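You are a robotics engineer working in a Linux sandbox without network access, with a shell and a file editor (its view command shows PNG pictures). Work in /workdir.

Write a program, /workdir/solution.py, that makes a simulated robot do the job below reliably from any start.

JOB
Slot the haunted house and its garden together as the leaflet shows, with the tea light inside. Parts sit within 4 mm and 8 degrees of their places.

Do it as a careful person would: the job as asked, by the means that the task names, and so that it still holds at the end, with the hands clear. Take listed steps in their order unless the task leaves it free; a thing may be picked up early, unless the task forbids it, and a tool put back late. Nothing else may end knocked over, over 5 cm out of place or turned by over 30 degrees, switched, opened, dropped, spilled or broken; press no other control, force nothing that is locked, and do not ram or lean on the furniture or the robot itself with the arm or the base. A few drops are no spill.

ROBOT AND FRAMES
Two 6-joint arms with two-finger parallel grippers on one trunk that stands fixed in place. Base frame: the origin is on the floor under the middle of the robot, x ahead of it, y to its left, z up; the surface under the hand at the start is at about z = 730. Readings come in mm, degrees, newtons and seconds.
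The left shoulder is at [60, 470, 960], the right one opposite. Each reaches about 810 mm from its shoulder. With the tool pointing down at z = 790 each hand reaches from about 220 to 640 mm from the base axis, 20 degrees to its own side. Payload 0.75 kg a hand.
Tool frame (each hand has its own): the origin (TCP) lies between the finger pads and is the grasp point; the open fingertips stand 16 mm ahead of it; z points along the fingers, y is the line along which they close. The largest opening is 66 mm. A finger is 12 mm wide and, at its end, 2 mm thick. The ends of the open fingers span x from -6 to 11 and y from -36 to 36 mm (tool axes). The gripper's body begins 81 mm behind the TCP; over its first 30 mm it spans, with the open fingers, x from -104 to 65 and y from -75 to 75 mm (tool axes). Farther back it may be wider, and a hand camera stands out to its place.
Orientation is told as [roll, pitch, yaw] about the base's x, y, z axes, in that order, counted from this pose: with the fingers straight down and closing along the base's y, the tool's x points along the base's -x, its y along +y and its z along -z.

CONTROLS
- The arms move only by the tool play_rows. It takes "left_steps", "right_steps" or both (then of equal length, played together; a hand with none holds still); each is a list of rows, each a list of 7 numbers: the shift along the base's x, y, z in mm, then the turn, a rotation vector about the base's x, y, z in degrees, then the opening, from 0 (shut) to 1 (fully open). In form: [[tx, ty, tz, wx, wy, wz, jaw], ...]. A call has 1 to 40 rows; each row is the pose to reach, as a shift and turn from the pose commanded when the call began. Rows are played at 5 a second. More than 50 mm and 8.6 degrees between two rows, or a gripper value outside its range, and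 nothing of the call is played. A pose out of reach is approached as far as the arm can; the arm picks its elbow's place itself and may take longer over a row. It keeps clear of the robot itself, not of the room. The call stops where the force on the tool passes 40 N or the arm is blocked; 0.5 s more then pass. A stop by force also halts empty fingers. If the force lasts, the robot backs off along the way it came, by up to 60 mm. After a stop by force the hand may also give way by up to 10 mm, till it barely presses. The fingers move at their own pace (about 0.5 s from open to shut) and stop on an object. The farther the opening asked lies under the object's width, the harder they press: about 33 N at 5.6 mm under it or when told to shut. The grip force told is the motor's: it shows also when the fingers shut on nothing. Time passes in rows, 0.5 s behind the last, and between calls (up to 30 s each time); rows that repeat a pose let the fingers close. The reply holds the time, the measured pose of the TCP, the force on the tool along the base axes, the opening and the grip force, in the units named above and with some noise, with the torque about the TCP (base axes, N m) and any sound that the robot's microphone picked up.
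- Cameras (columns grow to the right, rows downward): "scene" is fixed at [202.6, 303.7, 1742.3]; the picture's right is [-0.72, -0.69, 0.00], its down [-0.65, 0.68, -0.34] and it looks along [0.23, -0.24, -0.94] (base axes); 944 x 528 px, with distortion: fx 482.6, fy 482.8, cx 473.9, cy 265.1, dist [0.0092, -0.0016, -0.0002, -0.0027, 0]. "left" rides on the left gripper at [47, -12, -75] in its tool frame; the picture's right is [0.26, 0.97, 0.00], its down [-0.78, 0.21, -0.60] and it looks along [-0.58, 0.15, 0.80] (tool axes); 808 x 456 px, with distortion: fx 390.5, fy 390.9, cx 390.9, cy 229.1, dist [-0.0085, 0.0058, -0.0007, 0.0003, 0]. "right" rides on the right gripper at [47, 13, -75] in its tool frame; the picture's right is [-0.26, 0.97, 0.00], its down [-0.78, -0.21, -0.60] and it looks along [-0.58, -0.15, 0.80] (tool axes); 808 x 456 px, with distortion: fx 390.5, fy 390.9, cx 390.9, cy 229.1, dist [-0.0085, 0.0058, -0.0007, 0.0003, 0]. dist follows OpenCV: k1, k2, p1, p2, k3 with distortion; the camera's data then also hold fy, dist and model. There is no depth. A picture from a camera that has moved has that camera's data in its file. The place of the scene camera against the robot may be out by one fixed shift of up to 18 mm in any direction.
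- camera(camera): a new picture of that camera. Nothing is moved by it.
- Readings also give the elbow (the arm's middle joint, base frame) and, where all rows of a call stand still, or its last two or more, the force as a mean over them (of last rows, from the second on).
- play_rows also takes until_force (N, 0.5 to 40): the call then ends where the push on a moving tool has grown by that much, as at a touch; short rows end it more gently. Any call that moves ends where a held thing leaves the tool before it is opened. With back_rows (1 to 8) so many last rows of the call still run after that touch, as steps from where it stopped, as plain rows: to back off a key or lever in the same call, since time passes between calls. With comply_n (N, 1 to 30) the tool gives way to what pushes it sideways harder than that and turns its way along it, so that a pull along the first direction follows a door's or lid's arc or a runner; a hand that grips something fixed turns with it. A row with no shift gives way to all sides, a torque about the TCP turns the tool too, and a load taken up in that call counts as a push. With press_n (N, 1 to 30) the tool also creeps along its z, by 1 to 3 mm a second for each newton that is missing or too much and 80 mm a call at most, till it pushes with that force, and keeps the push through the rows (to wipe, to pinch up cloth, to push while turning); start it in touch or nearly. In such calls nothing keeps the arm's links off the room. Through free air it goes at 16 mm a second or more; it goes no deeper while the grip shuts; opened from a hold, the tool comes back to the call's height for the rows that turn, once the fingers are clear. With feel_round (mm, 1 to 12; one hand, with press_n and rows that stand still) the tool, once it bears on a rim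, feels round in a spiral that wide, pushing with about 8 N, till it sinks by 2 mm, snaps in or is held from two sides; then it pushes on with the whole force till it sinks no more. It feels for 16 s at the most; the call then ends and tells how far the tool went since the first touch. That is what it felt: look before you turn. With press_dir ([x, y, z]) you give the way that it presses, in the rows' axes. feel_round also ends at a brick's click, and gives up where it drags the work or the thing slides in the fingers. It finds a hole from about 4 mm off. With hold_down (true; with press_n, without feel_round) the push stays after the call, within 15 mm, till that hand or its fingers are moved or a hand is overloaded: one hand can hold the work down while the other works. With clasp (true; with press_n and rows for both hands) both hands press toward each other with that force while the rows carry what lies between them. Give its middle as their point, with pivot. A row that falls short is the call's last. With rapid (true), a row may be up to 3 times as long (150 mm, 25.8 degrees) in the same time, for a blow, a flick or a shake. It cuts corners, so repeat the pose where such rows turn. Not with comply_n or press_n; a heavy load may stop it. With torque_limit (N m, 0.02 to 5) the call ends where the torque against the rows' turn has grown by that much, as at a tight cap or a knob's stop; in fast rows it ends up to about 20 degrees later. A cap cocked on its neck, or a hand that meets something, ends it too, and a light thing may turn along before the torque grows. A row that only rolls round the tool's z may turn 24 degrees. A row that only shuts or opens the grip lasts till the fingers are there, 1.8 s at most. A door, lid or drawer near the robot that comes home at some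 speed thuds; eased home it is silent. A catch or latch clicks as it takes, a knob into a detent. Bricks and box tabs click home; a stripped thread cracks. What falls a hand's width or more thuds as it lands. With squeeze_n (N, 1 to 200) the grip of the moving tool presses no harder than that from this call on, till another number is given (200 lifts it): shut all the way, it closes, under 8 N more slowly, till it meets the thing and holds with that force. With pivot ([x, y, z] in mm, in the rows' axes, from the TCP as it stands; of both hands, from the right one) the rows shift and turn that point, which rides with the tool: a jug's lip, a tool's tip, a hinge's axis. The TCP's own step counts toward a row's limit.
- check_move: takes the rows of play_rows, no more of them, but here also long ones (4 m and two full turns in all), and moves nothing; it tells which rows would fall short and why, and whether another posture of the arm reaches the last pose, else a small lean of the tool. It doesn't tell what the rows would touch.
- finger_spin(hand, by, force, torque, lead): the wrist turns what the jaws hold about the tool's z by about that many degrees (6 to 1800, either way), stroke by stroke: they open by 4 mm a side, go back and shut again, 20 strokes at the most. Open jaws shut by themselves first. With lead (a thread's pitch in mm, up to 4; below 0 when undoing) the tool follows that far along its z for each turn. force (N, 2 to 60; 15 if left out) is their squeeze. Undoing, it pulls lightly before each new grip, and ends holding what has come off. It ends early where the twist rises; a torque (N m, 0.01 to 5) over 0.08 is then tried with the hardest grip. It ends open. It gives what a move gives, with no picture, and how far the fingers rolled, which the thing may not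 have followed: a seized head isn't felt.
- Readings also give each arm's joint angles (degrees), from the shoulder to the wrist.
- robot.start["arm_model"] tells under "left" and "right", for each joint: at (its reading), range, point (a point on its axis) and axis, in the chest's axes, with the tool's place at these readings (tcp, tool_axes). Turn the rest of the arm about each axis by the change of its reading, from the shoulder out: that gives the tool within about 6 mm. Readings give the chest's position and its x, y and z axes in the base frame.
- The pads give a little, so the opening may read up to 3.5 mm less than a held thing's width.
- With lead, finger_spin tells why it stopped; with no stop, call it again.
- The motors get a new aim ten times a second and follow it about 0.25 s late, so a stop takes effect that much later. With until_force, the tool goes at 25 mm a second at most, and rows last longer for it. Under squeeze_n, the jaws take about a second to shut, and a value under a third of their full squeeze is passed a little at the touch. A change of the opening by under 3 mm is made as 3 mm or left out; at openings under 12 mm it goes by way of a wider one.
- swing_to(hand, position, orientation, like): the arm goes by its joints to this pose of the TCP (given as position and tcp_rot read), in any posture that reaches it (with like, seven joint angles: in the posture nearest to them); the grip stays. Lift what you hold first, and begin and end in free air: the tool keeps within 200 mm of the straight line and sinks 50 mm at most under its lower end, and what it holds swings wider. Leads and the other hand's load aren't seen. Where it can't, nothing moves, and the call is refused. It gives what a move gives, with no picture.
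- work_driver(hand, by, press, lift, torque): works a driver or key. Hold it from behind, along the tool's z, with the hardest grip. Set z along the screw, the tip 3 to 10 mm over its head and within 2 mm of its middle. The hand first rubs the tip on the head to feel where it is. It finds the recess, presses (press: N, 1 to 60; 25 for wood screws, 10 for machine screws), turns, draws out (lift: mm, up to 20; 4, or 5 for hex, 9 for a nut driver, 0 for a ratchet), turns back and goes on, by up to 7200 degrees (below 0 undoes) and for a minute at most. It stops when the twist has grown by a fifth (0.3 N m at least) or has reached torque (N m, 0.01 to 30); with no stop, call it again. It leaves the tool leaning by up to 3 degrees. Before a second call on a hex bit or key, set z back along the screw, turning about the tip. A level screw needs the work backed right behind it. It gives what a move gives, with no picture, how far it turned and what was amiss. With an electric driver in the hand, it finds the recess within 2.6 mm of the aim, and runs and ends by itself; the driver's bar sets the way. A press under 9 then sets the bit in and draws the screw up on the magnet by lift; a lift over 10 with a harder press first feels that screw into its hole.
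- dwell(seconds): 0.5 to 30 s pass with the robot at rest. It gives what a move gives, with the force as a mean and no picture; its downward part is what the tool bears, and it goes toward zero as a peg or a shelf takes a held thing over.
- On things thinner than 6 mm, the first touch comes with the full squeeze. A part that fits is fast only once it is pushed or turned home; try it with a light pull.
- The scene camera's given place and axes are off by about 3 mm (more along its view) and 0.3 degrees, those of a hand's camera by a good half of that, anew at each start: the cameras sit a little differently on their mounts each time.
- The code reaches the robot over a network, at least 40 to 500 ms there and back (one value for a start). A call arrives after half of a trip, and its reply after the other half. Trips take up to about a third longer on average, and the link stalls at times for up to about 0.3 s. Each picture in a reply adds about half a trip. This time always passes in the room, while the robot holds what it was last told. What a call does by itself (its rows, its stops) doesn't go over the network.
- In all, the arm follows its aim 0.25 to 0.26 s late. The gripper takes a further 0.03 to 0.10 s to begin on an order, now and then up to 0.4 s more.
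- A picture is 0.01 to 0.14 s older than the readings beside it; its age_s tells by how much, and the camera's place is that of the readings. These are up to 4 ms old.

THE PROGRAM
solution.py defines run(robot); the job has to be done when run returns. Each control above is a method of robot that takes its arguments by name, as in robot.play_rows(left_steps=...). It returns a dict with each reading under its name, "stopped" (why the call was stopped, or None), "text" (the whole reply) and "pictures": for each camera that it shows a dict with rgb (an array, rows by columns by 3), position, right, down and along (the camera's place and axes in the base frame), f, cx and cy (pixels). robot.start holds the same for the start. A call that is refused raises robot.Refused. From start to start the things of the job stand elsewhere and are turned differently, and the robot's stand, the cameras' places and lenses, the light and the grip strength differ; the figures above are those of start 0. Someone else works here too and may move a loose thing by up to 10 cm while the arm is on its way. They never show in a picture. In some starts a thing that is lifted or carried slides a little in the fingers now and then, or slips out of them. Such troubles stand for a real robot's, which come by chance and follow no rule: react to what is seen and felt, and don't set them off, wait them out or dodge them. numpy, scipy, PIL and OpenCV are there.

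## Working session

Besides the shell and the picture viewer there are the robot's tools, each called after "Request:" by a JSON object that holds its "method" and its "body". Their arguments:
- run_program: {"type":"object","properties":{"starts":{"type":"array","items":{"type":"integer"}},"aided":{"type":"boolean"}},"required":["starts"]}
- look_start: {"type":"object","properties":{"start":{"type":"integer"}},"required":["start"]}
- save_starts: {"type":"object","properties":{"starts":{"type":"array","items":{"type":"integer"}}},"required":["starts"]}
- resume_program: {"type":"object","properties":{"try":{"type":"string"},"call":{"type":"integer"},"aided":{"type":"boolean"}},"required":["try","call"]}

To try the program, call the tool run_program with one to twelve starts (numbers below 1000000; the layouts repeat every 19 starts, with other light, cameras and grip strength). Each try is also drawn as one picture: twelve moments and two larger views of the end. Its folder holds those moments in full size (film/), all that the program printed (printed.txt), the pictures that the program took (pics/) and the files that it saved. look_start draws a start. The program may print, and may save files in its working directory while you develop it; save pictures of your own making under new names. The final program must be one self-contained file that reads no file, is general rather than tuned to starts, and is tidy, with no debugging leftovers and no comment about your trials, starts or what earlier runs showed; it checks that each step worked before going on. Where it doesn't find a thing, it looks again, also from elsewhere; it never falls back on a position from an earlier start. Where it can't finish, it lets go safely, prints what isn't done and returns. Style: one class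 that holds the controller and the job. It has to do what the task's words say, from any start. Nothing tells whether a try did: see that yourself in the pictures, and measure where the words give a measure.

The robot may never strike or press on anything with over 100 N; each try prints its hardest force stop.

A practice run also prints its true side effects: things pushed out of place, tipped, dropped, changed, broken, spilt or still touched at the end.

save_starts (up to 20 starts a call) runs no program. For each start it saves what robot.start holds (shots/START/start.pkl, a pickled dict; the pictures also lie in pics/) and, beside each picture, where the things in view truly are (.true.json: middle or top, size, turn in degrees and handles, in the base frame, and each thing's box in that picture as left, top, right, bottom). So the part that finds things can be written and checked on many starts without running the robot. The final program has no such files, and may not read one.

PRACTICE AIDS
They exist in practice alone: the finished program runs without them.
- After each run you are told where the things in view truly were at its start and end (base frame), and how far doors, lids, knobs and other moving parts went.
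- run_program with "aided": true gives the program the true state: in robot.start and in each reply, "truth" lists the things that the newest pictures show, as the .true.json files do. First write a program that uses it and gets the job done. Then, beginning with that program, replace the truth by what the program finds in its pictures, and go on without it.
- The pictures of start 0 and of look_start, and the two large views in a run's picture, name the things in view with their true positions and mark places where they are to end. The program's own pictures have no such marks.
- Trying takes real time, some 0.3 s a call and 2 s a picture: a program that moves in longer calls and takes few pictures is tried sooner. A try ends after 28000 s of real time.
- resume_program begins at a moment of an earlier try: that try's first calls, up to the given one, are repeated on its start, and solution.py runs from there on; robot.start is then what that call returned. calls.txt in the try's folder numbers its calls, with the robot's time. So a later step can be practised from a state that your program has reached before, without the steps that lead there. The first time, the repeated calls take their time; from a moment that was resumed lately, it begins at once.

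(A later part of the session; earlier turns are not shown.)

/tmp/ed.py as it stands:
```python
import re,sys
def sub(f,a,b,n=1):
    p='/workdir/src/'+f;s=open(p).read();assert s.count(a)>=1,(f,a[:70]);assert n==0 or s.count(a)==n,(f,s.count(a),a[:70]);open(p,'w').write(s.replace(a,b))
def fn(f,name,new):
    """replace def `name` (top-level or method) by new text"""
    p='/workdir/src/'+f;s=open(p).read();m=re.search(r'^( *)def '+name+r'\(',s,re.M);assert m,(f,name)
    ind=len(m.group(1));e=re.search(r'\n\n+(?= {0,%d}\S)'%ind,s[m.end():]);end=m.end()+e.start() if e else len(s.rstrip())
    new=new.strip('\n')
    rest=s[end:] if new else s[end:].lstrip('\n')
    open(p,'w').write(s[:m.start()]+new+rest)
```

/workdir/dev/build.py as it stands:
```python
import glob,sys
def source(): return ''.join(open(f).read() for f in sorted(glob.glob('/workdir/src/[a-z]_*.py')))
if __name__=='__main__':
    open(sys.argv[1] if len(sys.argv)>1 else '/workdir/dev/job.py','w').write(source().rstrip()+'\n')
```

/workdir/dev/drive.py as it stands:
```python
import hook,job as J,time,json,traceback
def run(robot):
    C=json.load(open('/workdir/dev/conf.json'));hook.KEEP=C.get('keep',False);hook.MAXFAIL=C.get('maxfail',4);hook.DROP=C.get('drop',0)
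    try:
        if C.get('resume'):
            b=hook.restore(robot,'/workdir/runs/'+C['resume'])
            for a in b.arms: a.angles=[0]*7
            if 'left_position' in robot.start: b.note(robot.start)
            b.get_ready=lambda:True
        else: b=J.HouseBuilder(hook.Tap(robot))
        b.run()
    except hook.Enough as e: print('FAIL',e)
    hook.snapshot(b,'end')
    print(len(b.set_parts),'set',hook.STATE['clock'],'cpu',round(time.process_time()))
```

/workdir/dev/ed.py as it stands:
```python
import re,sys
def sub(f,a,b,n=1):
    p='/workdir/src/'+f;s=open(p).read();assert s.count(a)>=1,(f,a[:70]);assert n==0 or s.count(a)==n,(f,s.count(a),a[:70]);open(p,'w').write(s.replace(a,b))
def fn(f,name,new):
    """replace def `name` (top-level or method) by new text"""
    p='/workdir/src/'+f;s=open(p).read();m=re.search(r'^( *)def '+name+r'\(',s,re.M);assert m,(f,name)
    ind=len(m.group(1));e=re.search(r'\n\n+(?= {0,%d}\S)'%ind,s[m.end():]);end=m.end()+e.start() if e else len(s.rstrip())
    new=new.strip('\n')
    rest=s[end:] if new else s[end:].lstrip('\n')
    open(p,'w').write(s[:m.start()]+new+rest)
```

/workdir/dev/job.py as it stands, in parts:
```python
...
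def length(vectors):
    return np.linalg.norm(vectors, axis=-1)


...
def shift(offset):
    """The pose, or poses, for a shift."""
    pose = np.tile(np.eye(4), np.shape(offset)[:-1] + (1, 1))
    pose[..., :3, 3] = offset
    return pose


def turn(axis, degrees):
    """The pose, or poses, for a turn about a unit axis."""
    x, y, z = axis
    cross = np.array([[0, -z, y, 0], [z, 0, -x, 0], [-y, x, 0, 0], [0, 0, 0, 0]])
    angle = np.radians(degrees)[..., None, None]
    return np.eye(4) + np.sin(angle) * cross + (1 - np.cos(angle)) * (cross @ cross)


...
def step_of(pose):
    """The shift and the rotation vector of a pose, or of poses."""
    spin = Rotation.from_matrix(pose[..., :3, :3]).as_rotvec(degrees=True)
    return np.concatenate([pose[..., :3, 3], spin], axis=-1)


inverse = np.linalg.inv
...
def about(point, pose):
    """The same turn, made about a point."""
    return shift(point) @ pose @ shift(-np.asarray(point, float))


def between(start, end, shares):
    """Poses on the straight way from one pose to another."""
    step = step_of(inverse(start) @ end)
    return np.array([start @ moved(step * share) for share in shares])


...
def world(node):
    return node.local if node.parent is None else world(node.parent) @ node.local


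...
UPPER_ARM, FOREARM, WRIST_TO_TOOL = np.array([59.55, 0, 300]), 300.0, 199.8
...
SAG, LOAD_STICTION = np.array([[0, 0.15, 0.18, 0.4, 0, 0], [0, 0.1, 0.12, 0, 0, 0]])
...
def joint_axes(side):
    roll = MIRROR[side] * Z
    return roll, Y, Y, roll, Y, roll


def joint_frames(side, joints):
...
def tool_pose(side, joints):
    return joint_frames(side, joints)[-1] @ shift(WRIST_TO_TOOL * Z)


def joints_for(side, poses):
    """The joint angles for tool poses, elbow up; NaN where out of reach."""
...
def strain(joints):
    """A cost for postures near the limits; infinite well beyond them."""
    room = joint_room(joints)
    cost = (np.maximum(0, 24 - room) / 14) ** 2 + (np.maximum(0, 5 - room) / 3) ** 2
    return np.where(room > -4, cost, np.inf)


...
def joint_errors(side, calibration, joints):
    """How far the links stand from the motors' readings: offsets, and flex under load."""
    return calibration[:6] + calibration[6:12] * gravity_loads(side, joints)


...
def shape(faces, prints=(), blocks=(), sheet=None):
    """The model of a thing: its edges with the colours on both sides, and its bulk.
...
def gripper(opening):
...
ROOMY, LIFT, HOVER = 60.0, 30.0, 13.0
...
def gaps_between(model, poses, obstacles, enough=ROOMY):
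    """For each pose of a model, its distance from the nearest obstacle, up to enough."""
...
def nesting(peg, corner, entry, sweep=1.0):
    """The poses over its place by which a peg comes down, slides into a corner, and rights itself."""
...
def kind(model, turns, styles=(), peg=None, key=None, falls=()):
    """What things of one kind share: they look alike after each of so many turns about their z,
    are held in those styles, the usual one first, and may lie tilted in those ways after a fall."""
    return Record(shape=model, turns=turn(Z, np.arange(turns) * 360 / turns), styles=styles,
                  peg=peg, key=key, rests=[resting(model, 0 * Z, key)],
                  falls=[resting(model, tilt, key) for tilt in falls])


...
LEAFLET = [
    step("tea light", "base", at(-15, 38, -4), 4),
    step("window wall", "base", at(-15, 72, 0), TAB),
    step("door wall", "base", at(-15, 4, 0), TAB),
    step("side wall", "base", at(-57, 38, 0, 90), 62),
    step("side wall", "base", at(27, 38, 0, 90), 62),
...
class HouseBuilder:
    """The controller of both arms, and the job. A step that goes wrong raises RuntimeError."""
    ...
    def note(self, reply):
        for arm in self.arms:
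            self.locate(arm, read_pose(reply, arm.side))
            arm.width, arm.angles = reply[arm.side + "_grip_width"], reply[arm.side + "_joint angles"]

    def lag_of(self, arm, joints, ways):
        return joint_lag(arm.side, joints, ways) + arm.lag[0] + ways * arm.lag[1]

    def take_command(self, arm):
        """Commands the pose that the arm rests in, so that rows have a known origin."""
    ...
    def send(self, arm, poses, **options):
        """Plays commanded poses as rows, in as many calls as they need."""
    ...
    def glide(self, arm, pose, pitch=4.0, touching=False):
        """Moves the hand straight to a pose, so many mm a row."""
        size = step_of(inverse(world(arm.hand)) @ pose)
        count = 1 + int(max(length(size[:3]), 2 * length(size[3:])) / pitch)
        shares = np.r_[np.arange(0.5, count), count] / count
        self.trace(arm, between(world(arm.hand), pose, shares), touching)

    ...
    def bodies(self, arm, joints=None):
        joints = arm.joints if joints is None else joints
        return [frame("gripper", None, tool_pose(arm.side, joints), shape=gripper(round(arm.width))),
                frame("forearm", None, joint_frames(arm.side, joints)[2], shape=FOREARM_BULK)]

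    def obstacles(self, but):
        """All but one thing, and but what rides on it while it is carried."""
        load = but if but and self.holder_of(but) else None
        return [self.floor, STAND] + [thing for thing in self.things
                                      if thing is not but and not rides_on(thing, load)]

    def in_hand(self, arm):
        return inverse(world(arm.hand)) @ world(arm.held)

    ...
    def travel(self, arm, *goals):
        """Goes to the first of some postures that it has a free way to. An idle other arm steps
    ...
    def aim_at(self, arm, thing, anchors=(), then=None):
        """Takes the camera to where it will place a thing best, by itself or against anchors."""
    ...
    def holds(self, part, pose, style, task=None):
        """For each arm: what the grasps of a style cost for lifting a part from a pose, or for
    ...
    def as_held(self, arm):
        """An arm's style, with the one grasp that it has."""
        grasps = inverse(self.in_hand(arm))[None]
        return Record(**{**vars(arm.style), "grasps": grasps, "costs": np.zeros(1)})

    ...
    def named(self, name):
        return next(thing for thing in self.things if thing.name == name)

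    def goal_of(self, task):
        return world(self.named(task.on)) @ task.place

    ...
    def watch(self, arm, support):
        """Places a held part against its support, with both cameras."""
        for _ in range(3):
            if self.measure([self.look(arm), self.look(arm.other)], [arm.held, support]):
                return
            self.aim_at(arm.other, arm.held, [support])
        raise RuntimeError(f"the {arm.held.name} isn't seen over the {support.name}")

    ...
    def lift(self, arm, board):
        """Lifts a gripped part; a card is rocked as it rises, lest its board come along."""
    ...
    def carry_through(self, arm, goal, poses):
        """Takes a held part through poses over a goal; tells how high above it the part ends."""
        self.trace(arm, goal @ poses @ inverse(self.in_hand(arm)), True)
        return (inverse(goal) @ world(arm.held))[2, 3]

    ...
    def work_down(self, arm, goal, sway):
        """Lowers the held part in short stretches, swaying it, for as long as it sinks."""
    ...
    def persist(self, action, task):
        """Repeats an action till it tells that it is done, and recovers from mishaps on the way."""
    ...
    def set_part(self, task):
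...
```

```bash
cd /workdir && cp -r src src_024 && cat > dev/exp2.py <<'E'
"""Nest variants, tried over and over."""
import hook,job as J,numpy as np,itertools
from job import *
log=hook.log
def contact_loads(side,joints,place):
    frames=joint_frames(side,joints);loads=np.zeros(np.shape(joints));centre=frames[5][...,:3,:]@(*place,1)
    for j,axis in enumerate(joint_axes(side)):
        lever,hinge=centre-frames[j][...,:3,3],frames[j][...,:3,:3]@axis
        loads[...,j]=0.001*(lever[...,0]*hinge[...,1]-lever[...,1]*hinge[...,0])
    return loads
def push_through(s,arm,goal,poses,pushes):
    path=joints_for(arm.side,goal@poses@inverse(s.in_hand(arm)))
    if np.isnan(path).any(): raise RuntimeError('reach')
    path,ways=np.vstack([arm.joints,path]),[np.zeros(6)]
    for change in np.diff(path,axis=0): ways.append(np.clip(ways[-1]+change/0.04,-1,1))
    ways[0]=0.8*ways[min(2,len(ways)-1)]
    read=path-joint_errors(arm.side,arm.calibration,path);read=path-joint_errors(arm.side,arm.calibration,read)
    place=(shift(WRIST_TO_TOOL*Z)@s.in_hand(arm))[:3,3]
    extra=np.r_[pushes[0],pushes][:,None]*contact_loads(arm.side,path,place)*(SAG+arm.calibration[6:12])
    s.send(arm,tool_pose(arm.side,read-s.lag_of(arm,read,np.array(ways))-extra))
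    return (inverse(goal)@world(arm.held))[2,3]
def staged(peg,corner,stages,marks,tilts):
    steps=np.array([np.interp(np.arange(marks[-1]+1),marks,v) for v in zip(*stages)]).T
    t=steps[:,3:4]*np.array(tilts)*corner
    return shift(steps[:,:3])@about(peg.toe*(*corner,1),turn(X,-t[:,1])@turn(Y,t[:,0])),steps[:,4]
def forced(F,inset,overrun,tilts=None,dither=0):
    def run(s,arm,goal,entry,corner):
        peg=arm.held.kind.peg;i,o=-np.array(inset)*corner,np.array(overrun)*corner
        st=[(0,0,entry+HOVER,0,0),(*i,entry+3,1,0),(*i,entry-.5,1,F),(*o,entry-1,1,F),(*o/2,entry-2,.4,F),(0,0,entry-3,0,F)]
        poses,p=staged(peg,corner,st,(0,6,11,23,30,34),tilts or peg.tilts)
        k=np.arange(35);poses=shift((dither*np.sin((k-11)*np.pi/3)*((k>11)&(k<30)))[:,None]*X)@poses
        now=inverse(goal)@world(arm.held)
        return push_through(s,arm,goal,np.vstack([between(now,poses[0],(0,.5)),poses]),np.r_[0,0,p])
    return run
def present(s,arm,goal,entry,corner):
    poses=nesting(arm.held.kind.peg,corner,entry);now=inverse(goal)@world(arm.held)
    return s.carry_through(arm,goal,np.vstack([between(now,poses[0],(0,0.5)),poses]))
def looped(s,arm,goal,entry,corner):
    peg=arm.held.kind.peg;i,o=-np.array((0,2.2))*corner,np.array((0,4.5))*corner
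    st=[(0,0,entry+HOVER,0,0),(*i,entry+3,1,0),(*i,entry-3.5,1,0),(*o,entry-3.7,1,0),(*o/2,entry-5,.4,0),(0,0,entry-6,0,0)]
    poses,_=staged(peg,corner,st,(0,6,11,23,30,34),peg.tilts);now=inverse(goal)@world(arm.held)
    s.carry_through(arm,goal,np.vstack([between(now,poses[0],(0,.5)),poses[:12]]))
    miss=(inverse(goal)@world(arm.held)-poses[11])[:3,3]*(1,1,0)
    back=shift(-miss)@np.vstack([poses[(8,8,9,10),:],poses[11:]])
    return s.carry_through(arm,goal,back)
def felt(tilt):
    def run(s,arm,goal,entry,corner):
        peg=arm.held.kind.peg
        st=[(0,0,entry+HOVER,0,0),(0,0,entry+3,1,0),(0,0,entry-.5,1,0)]
        poses,_=staged(peg,corner,st,(0,5,9),(peg.tilts[0],tilt));now=inverse(goal)@world(arm.held)
        s.carry_through(arm,goal,np.vstack([between(now,poses[0],(0,.5)),poses]))
        r=s.robot.play_rows(**{arm.side+'_steps':[[0,0,0,0,0,0,0]]*5},press_n=6,press_dir=[0,0,-1],feel_round=4)
        s.note(r);s.take_command(arm);now=inverse(goal)@world(arm.held);log('felt',step_of(now).round(1))
        return s.carry_through(arm,goal,between(shift(-2*Z)@now,shift((*now[:2,3],min(now[2,3]-3,entry-6))),np.linspace(0,1,9)))
    return run
VARIANTS=dict(A=present,B=forced(3,(0,2.2),(0,4.5)),C=forced(5,(0,2.2),(0,6.5)),D=looped,E=felt(6),
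   F=forced(3,(2.5,2.2),(2,4.5),(7,12)),G=forced(3,(0,2.2),(0,4.5),dither=2.5))
ROUNDS=3
def trials(s,arm,task):
    part,support,entry=arm.held,s.named(task.on),task.depth
    twist=s.holds(part,s.goal_of(task),s.as_held(arm),task)[arm.side].twists[0]
    s.travel(arm,joints_for(arm.side,shift((entry+HOVER)*Z)@s.goal_of(task)@twist@inverse(s.in_hand(arm))))
    s.aim_at(arm.other,part,[support]);first=s.in_hand(arm)
    for rnd in range(ROUNDS):
        for name in s.random.permutation(list(VARIANTS)):
            s.watch(arm,support);goal=s.goal_of(task)@twist;obstacles=s.obstacles(part)+s.bodies(arm.other)
            drift=step_of(inverse(first)@s.in_hand(arm))
            if length(drift[3:])>12: return
            def cost(corner):
                poses=goal@nesting(part.kind.peg,corner,entry)[(6,19),:];hands=poses@inverse(s.in_hand(arm))
                gap=gaps_between(gripper(round(arm.width)),hands,obstacles,10).min()
                return strain(joints_for(arm.side,hands)).sum()+12/max(.1,gap)+abs(inverse(s.in_hand(arm))[0,3]-corner[0]*part.kind.peg.toe[0])/30
            corner=np.array(min(itertools.product((-1,1),repeat=2),key=cost))
            try: z=VARIANTS[name](s,arm,goal,entry,corner)
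            except RuntimeError as e: log('EXPFAIL',name,e);z=None
            if z is not None:
                at=step_of(inverse(goal)@world(part))
                if z<entry-1.2: s.work_down(arm,goal,0)
                end=(inverse(goal)@world(part))[2,3]
                log('EXP',name,task.name.replace(' ','_'),int(end<3),corner,at.round(1),'drift',drift.round(1))
            if (inverse(goal)@world(part))[2,3]<entry-1.5:
                s.glide(arm,world(arm.hand),touching=True);s.lift(arm,None)
            s.carry_through(arm,goal,between(inverse(goal)@world(part),shift((entry+HOVER+8)*Z),(.3,.6,1)))
            s.carry_through(arm,goal,shift(np.array([5,2,0.])[:,None]*Z+(entry+HOVER)*Z))
def install(numbers,tasks):
    _seat=J.HouseBuilder.seat;done=set()
    def seat(s,arm,task):
        if task.number in numbers and task.number not in done: done.add(task.number);trials(s,arm,task)
        return _seat(s,arm,task)
    J.HouseBuilder.seat=seat
    def assemble(s):
        s.persist(s.place_base,LEAFLET[1])
        for n in tasks: s.set_part(LEAFLET[n])
    J.HouseBuilder.assemble=assemble
E
python3 - <<'E'
import sys;sys.path.insert(0,'/workdir/dev')
from ed import *
p='/workdir/dev/drive.py';s=open(p).read()
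s=s.replace("    try:\n        if C.get('resume')","    if C.get('exp'):\n        import importlib;importlib.import_module(C['exp'][0]).install(*C['exp'][1:])\n    try:\n        if C.get('resume')")
open(p,'w').write(s)
E
echo '{"keep":false,"maxfail":4,"resume":"024_start73/snap/t01_c104.pkl","exp":["exp2",[1],[1]]}' > dev/conf.json; sed -i 's/^ROUNDS=3/ROUNDS=2/' dev/exp2.py; python3 dev/build.py; sed -i 's/        s.persist(s.place_base,LEAFLET\[1\])/        if not s.set_parts: s.set_part(LEAFLET[0]);s.persist(s.place_base,LEAFLET[1])/' dev/exp2.py
```

```text
(no output)
```

Request:
{"method": "resume_program", "body": {"try": "024_start73", "call": 104}}

```text
start 73: the program ran to its end; ended at 616 s after 116 calls; force stops 0; side effects: none; picture: runs/025_start73/film.png
truly, at the start (base frame, mm): garden base middle [485.0, 45.0, 745.0], turned -90.0 degrees; door wall middle [615.0, 280.0, 804.0], turned -90.0 degrees; window wall middle [615.0, 407.0, 804.0], turned -90.0 degrees; side wall middle [550.0, 280.0, 772.0], turned -90.0 degrees; side wall middle [550.0, 407.0, 772.0], turned -90.0 degrees; black tree middle [615.0, -190.0, 797.0], turned -90.0 degrees; brown tree middle [616.0, -305.0, 792.0], turned -90.0 degrees; card ghost middle [550.0, -190.0, 775.0], turned -90.0 degrees; card pumpkin middle [490.0, -315.0, 767.0], turned -90.0 degrees; gravestone middle [490.0, -170.0, 768.0], turned -90.0 degrees; gravestone middle [490.0, -240.0, 768.0], turned -90.0 degrees; fence middle [490.0, 280.0, 763.0], turned -90.0 degrees; fence middle [490.0, 407.0, 763.0], turned -90.0 degrees; card bat middle [550.0, -290.0, 763.0], turned -90.0 degrees; tea light middle [310.0, -125.0, 756.0], turned -87.0 degrees; roof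 middle [373.0, 272.0, 781.0], turned 20.0 degrees
truly, at the end (base frame, mm): garden base middle [451.0, 46.0, 745.0], turned -88.0 degrees; door wall middle [615.0, 280.0, 804.0], turned -90.0 degrees; window wall middle [524.0, 64.0, 804.0], turned -88.0 degrees; side wall middle [550.0, 280.0, 772.0], turned -90.0 degrees; side wall middle [550.0, 407.0, 772.0], turned -90.0 degrees; black tree middle [615.0, -190.0, 797.0], turned -90.0 degrees; brown tree middle [616.0, -305.0, 792.0], turned -90.0 degrees; card ghost middle [550.0, -190.0, 775.0], turned -90.0 degrees; card pumpkin middle [490.0, -315.0, 767.0], turned -90.0 degrees; gravestone middle [490.0, -240.0, 768.0], turned -90.0 degrees; fence middle [490.0, 280.0, 763.0], turned -90.0 degrees; fence middle [490.0, 407.0, 763.0], turned -90.0 degrees; card bat middle [550.0, -290.0, 763.0], turned -90.0 degrees; tea light middle [489.0, 62.0, 764.0], turned -72.0 degrees; roof middle [373.0, 272.0, 781.0], turned 19.0 degrees; tower middle [355.0, -322.0, 796.0], turned -132.0 degrees
Not done: door wall, side wall, side wall, roof, bat, tower, cap, black tree, brown tree, gravestone, gravestone, pumpkin, ghost, fence, fence.
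2 set 615.4 cpu 13
```

```bash
cd /workdir; grep -a "EXP\|felt\|BUG" runs/025_start73/trace.txt | head -60; tail -20 runs/025_start73/printed.txt; wc -l src/*.py
```

```text
   361 c120    EXP D window_wall 0 [1 1] [-2.2 -3.9  8.3 -0.4  0.5  0.8] drift [ 0.4  0.3  2.8 -0.1  0.2 -0.1]
   374 c125    EXP B window_wall 0 [1 1] [-1.8 -3.9 12.8 -0.5  0.4  0.5] drift [ 0.6  0.3  2.7 -0.1  0.1 -0.1]
   400 c132    felt [ 0.9  1.3 -1.3 -6.   2.3 -0.2]
   406 c134    EXP E window_wall 1 [1 1] [-0.2 -1.1  0.4 -0.3  0.3  0.4] drift [ 1.3  0.3  2.7 -0.1 -0.4 -0.2]
   427 c142    EXP A window_wall 1 [1 1] [-1.4 -1.2  6.9 -0.6  0.1  0.2] drift [ 5.2  0.3  3.4 -0.1 -2.9 -0.1]
   446 c149    EXP G window_wall 0 [1 1] [ 0.9 -3.2  9.9 -0.8  0.1  0.2] drift [ 7.   0.3  3.5 -0.1 -4.1 -0.1]
   458 c154    EXP F window_wall 0 [1 1] [ 0.2 -2.8 11.5 -0.7  0.4  0.1] drift [ 7.1  0.3  3.5 -0.1 -4.2 -0.1]
   470 c159    EXP C window_wall 0 [1 1] [-0.3 -4.2 13.6 -0.8  0.1  0.1] drift [ 7.7  0.3  3.6 -0.1 -4.6 -0.1]
   483 c164    EXP B window_wall 0 [1 1] [ 0.3 -3.9 11.3 -0.8  0.2  0. ] drift [ 7.8  0.3  3.5 -0.1 -4.7 -0.1]
   495 c169    EXP G window_wall 0 [1 1] [-0.7 -3.7 10.8 -1.   0.2  0.2] drift [ 8.5  0.2  3.6 -0.1 -5.1 -0.2]
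   512 c176    EXP D window_wall 1 [1 1] [-1.2 -0.4  5.9 -0.6  0.3 -0.1] drift [ 8.5  0.3  3.6 -0.1 -5.1 -0.1]
   531 c183    EXP C window_wall 0 [1 1] [ 0.  -5.7 13.7 -0.9  0.4  0.4] drift [11.1  0.2  4.  -0.1 -7.5 -0.1]
   544 c188    EXP F window_wall 0 [1 1] [-0.3 -4.  10.7 -1.   0.3  0.3] drift [11.1  0.2  4.  -0.1 -7.4 -0.1]
   555 c193    EXP A window_wall 0 [1 1] [-1.6 -3.7  8.1 -0.8  0.2  0.4] drift [11.1  0.3  4.  -0.1 -7.5 -0.1]
   567 c200    felt [-0.9 -0.7 -0.2 -6.7  2.1  0.2]
   573 c202    EXP E window_wall 1 [1 1] [-2.3 -2.   0.5 -0.3  0.1  0.4] drift [11.1  0.3  4.1 -0.1 -7.5 -0.1]
Not done: door wall, side wall, side wall, roof, bat, tower, cap, black tree, brown tree, gravestone, gravestone, pumpkin, ghost, fence, fence.
2 set 615.4 cpu 13
   121 src/a_geom.py
   101 src/b_arm.py
   301 src/c_shapes.py
   314 src/d_vision.py
   271 src/e_space.py
   534 src/f_job.py
   211 src/g_job.py
   455 src/h_job.py
  2308 total
```

```bash
cd /workdir; cat dev/exp2.py; cat dev/drive.py
```

```text
"""Nest variants, tried over and over."""
import hook,job as J,numpy as np,itertools
from job import *
log=hook.log
def contact_loads(side,joints,place):
    frames=joint_frames(side,joints);loads=np.zeros(np.shape(joints));centre=frames[5][...,:3,:]@(*place,1)
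    for j,axis in enumerate(joint_axes(side)):
        lever,hinge=centre-frames[j][...,:3,3],frames[j][...,:3,:3]@axis
        loads[...,j]=0.001*(lever[...,0]*hinge[...,1]-lever[...,1]*hinge[...,0])
    return loads
def push_through(s,arm,goal,poses,pushes):
    path=joints_for(arm.side,goal@poses@inverse(s.in_hand(arm)))
    if np.isnan(path).any(): raise RuntimeError('reach')
    path,ways=np.vstack([arm.joints,path]),[np.zeros(6)]
    for change in np.diff(path,axis=0): ways.append(np.clip(ways[-1]+change/0.04,-1,1))
    ways[0]=0.8*ways[min(2,len(ways)-1)]
    read=path-joint_errors(arm.side,arm.calibration,path);read=path-joint_errors(arm.side,arm.calibration,read)
    place=(shift(WRIST_TO_TOOL*Z)@s.in_hand(arm))[:3,3]
    extra=np.r_[pushes[0],pushes][:,None]*contact_loads(arm.side,path,place)*(SAG+arm.calibration[6:12])
    s.send(arm,tool_pose(arm.side,read-s.lag_of(arm,read,np.array(ways))-extra))
    return (inverse(goal)@world(arm.held))[2,3]
def staged(peg,corner,stages,marks,tilts):
    steps=np.array([np.interp(np.arange(marks[-1]+1),marks,v) for v in zip(*stages)]).T
    t=steps[:,3:4]*np.array(tilts)*corner
    return shift(steps[:,:3])@about(peg.toe*(*corner,1),turn(X,-t[:,1])@turn(Y,t[:,0])),steps[:,4]
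def forced(F,inset,overrun,tilts=None,dither=0):
    def run(s,arm,goal,entry,corner):
        peg=arm.held.kind.peg;i,o=-np.array(inset)*corner,np.array(overrun)*corner
        st=[(0,0,entry+HOVER,0,0),(*i,entry+3,1,0),(*i,entry-.5,1,F),(*o,entry-1,1,F),(*o/2,entry-2,.4,F),(0,0,entry-3,0,F)]
        poses,p=staged(peg,corner,st,(0,6,11,23,30,34),tilts or peg.tilts)
        k=np.arange(35);poses=shift((dither*np.sin((k-11)*np.pi/3)*((k>11)&(k<30)))[:,None]*X)@poses
        now=inverse(goal)@world(arm.held)
        return push_through(s,arm,goal,np.vstack([between(now,poses[0],(0,.5)),poses]),np.r_[0,0,p])
    return run
def present(s,arm,goal,entry,corner):
    poses=nesting(arm.held.kind.peg,corner,entry);now=inverse(goal)@world(arm.held)
    return s.carry_through(arm,goal,np.vstack([between(now,poses[0],(0,0.5)),poses]))
def looped(s,arm,goal,entry,corner):
    peg=arm.held.kind.peg;i,o=-np.array((0,2.2))*corner,np.array((0,4.5))*corner
    st=[(0,0,entry+HOVER,0,0),(*i,entry+3,1,0),(*i,entry-3.5,1,0),(*o,entry-3.7,1,0),(*o/2,entry-5,.4,0),(0,0,entry-6,0,0)]
    poses,_=staged(peg,corner,st,(0,6,11,23,30,34),peg.tilts);now=inverse(goal)@world(arm.held)
    s.carry_through(arm,goal,np.vstack([between(now,poses[0],(0,.5)),poses[:12]]))
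    miss=(inverse(goal)@world(arm.held)-poses[11])[:3,3]*(1,1,0)
    back=shift(-miss)@np.vstack([poses[(8,8,9,10),:],poses[11:]])
    return s.carry_through(arm,goal,back)
def felt(tilt):
    def run(s,arm,goal,entry,corner):
        peg=arm.held.kind.peg
        st=[(0,0,entry+HOVER,0,0),(0,0,entry+3,1,0),(0,0,entry-.5,1,0)]
        poses,_=staged(peg,corner,st,(0,5,9),(peg.tilts[0],tilt));now=inverse(goal)@world(arm.held)
        s.carry_through(arm,goal,np.vstack([between(now,poses[0],(0,.5)),poses]))
        r=s.robot.play_rows(**{arm.side+'_steps':[[0,0,0,0,0,0,0]]*5},press_n=6,press_dir=[0,0,-1],feel_round=4)
        s.note(r);s.take_command(arm);now=inverse(goal)@world(arm.held);log('felt',step_of(now).round(1))
        return s.carry_through(arm,goal,between(shift(-2*Z)@now,shift((*now[:2,3],min(now[2,3]-3,entry-6))),np.linspace(0,1,9)))
    return run
VARIANTS=dict(A=present,B=forced(3,(0,2.2),(0,4.5)),C=forced(5,(0,2.2),(0,6.5)),D=looped,E=felt(6),
   F=forced(3,(2.5,2.2),(2,4.5),(7,12)),G=forced(3,(0,2.2),(0,4.5),dither=2.5))
ROUNDS=2
def trials(s,arm,task):
    part,support,entry=arm.held,s.named(task.on),task.depth
    twist=s.holds(part,s.goal_of(task),s.as_held(arm),task)[arm.side].twists[0]
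    s.travel(arm,joints_for(arm.side,shift((entry+HOVER)*Z)@s.goal_of(task)@twist@inverse(s.in_hand(arm))))
    s.aim_at(arm.other,part,[support]);first=s.in_hand(arm)
    for rnd in range(ROUNDS):
        for name in s.random.permutation(list(VARIANTS)):
            s.watch(arm,support);goal=s.goal_of(task)@twist;obstacles=s.obstacles(part)+s.bodies(arm.other)
            drift=step_of(inverse(first)@s.in_hand(arm))
            if length(drift[3:])>12: return
            def cost(corner):
                poses=goal@nesting(part.kind.peg,corner,entry)[(6,19),:];hands=poses@inverse(s.in_hand(arm))
                gap=gaps_between(gripper(round(arm.width)),hands,obstacles,10).min()
                return strain(joints_for(arm.side,hands)).sum()+12/max(.1,gap)+abs(inverse(s.in_hand(arm))[0,3]-corner[0]*part.kind.peg.toe[0])/30
            corner=np.array(min(itertools.product((-1,1),repeat=2),key=cost))
            try: z=VARIANTS[name](s,arm,goal,entry,corner)
            except RuntimeError as e: log('EXPFAIL',name,e);z=None
            if z is not None:
                at=step_of(inverse(goal)@world(part))
                if z<entry-1.2: s.work_down(arm,goal,0)
                end=(inverse(goal)@world(part))[2,3]
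                log('EXP',name,task.name.replace(' ','_'),int(end<3),corner,at.round(1),'drift',drift.round(1))
            if (inverse(goal)@world(part))[2,3]<entry-1.5:
                s.glide(arm,world(arm.hand),touching=True);s.lift(arm,None)
            s.carry_through(arm,goal,between(inverse(goal)@world(part),shift((entry+HOVER+8)*Z),(.3,.6,1)))
            s.carry_through(arm,goal,shift(np.array([5,2,0.])[:,None]*Z+(entry+HOVER)*Z))
def install(numbers,tasks):
    _seat=J.HouseBuilder.seat;done=set()
    def seat(s,arm,task):
        if task.number in numbers and task.number not in done: done.add(task.number);trials(s,arm,task)
        return _seat(s,arm,task)
    J.HouseBuilder.seat=seat
    def assemble(s):
        if not s.set_parts: s.set_part(LEAFLET[0]);s.persist(s.place_base,LEAFLET[1])
        for n in tasks: s.set_part(LEAFLET[n])
    J.HouseBuilder.assemble=assemble
import hook,job as J,time,json,traceback
def run(robot):
    C=json.load(open('/workdir/dev/conf.json'));hook.KEEP=C.get('keep',False);hook.MAXFAIL=C.get('maxfail',4);hook.DROP=C.get('drop',0)
    if C.get('exp'):
        import importlib;importlib.import_module(C['exp'][0]).install(*C['exp'][1:])
    try:
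        if C.get('resume'):
            b=hook.restore(robot,'/workdir/runs/'+C['resume'])
            for a in b.arms: a.angles=[0]*7
            if 'left_position' in robot.start: b.note(robot.start)
            b.get_ready=lambda:True
        else: b=J.HouseBuilder(hook.Tap(robot))
        b.run()
    except hook.Enough as e: print('FAIL',e)
    hook.snapshot(b,'end')
    print(len(b.set_parts),'set',hook.STATE['clock'],'cpu',round(time.process_time()))
```

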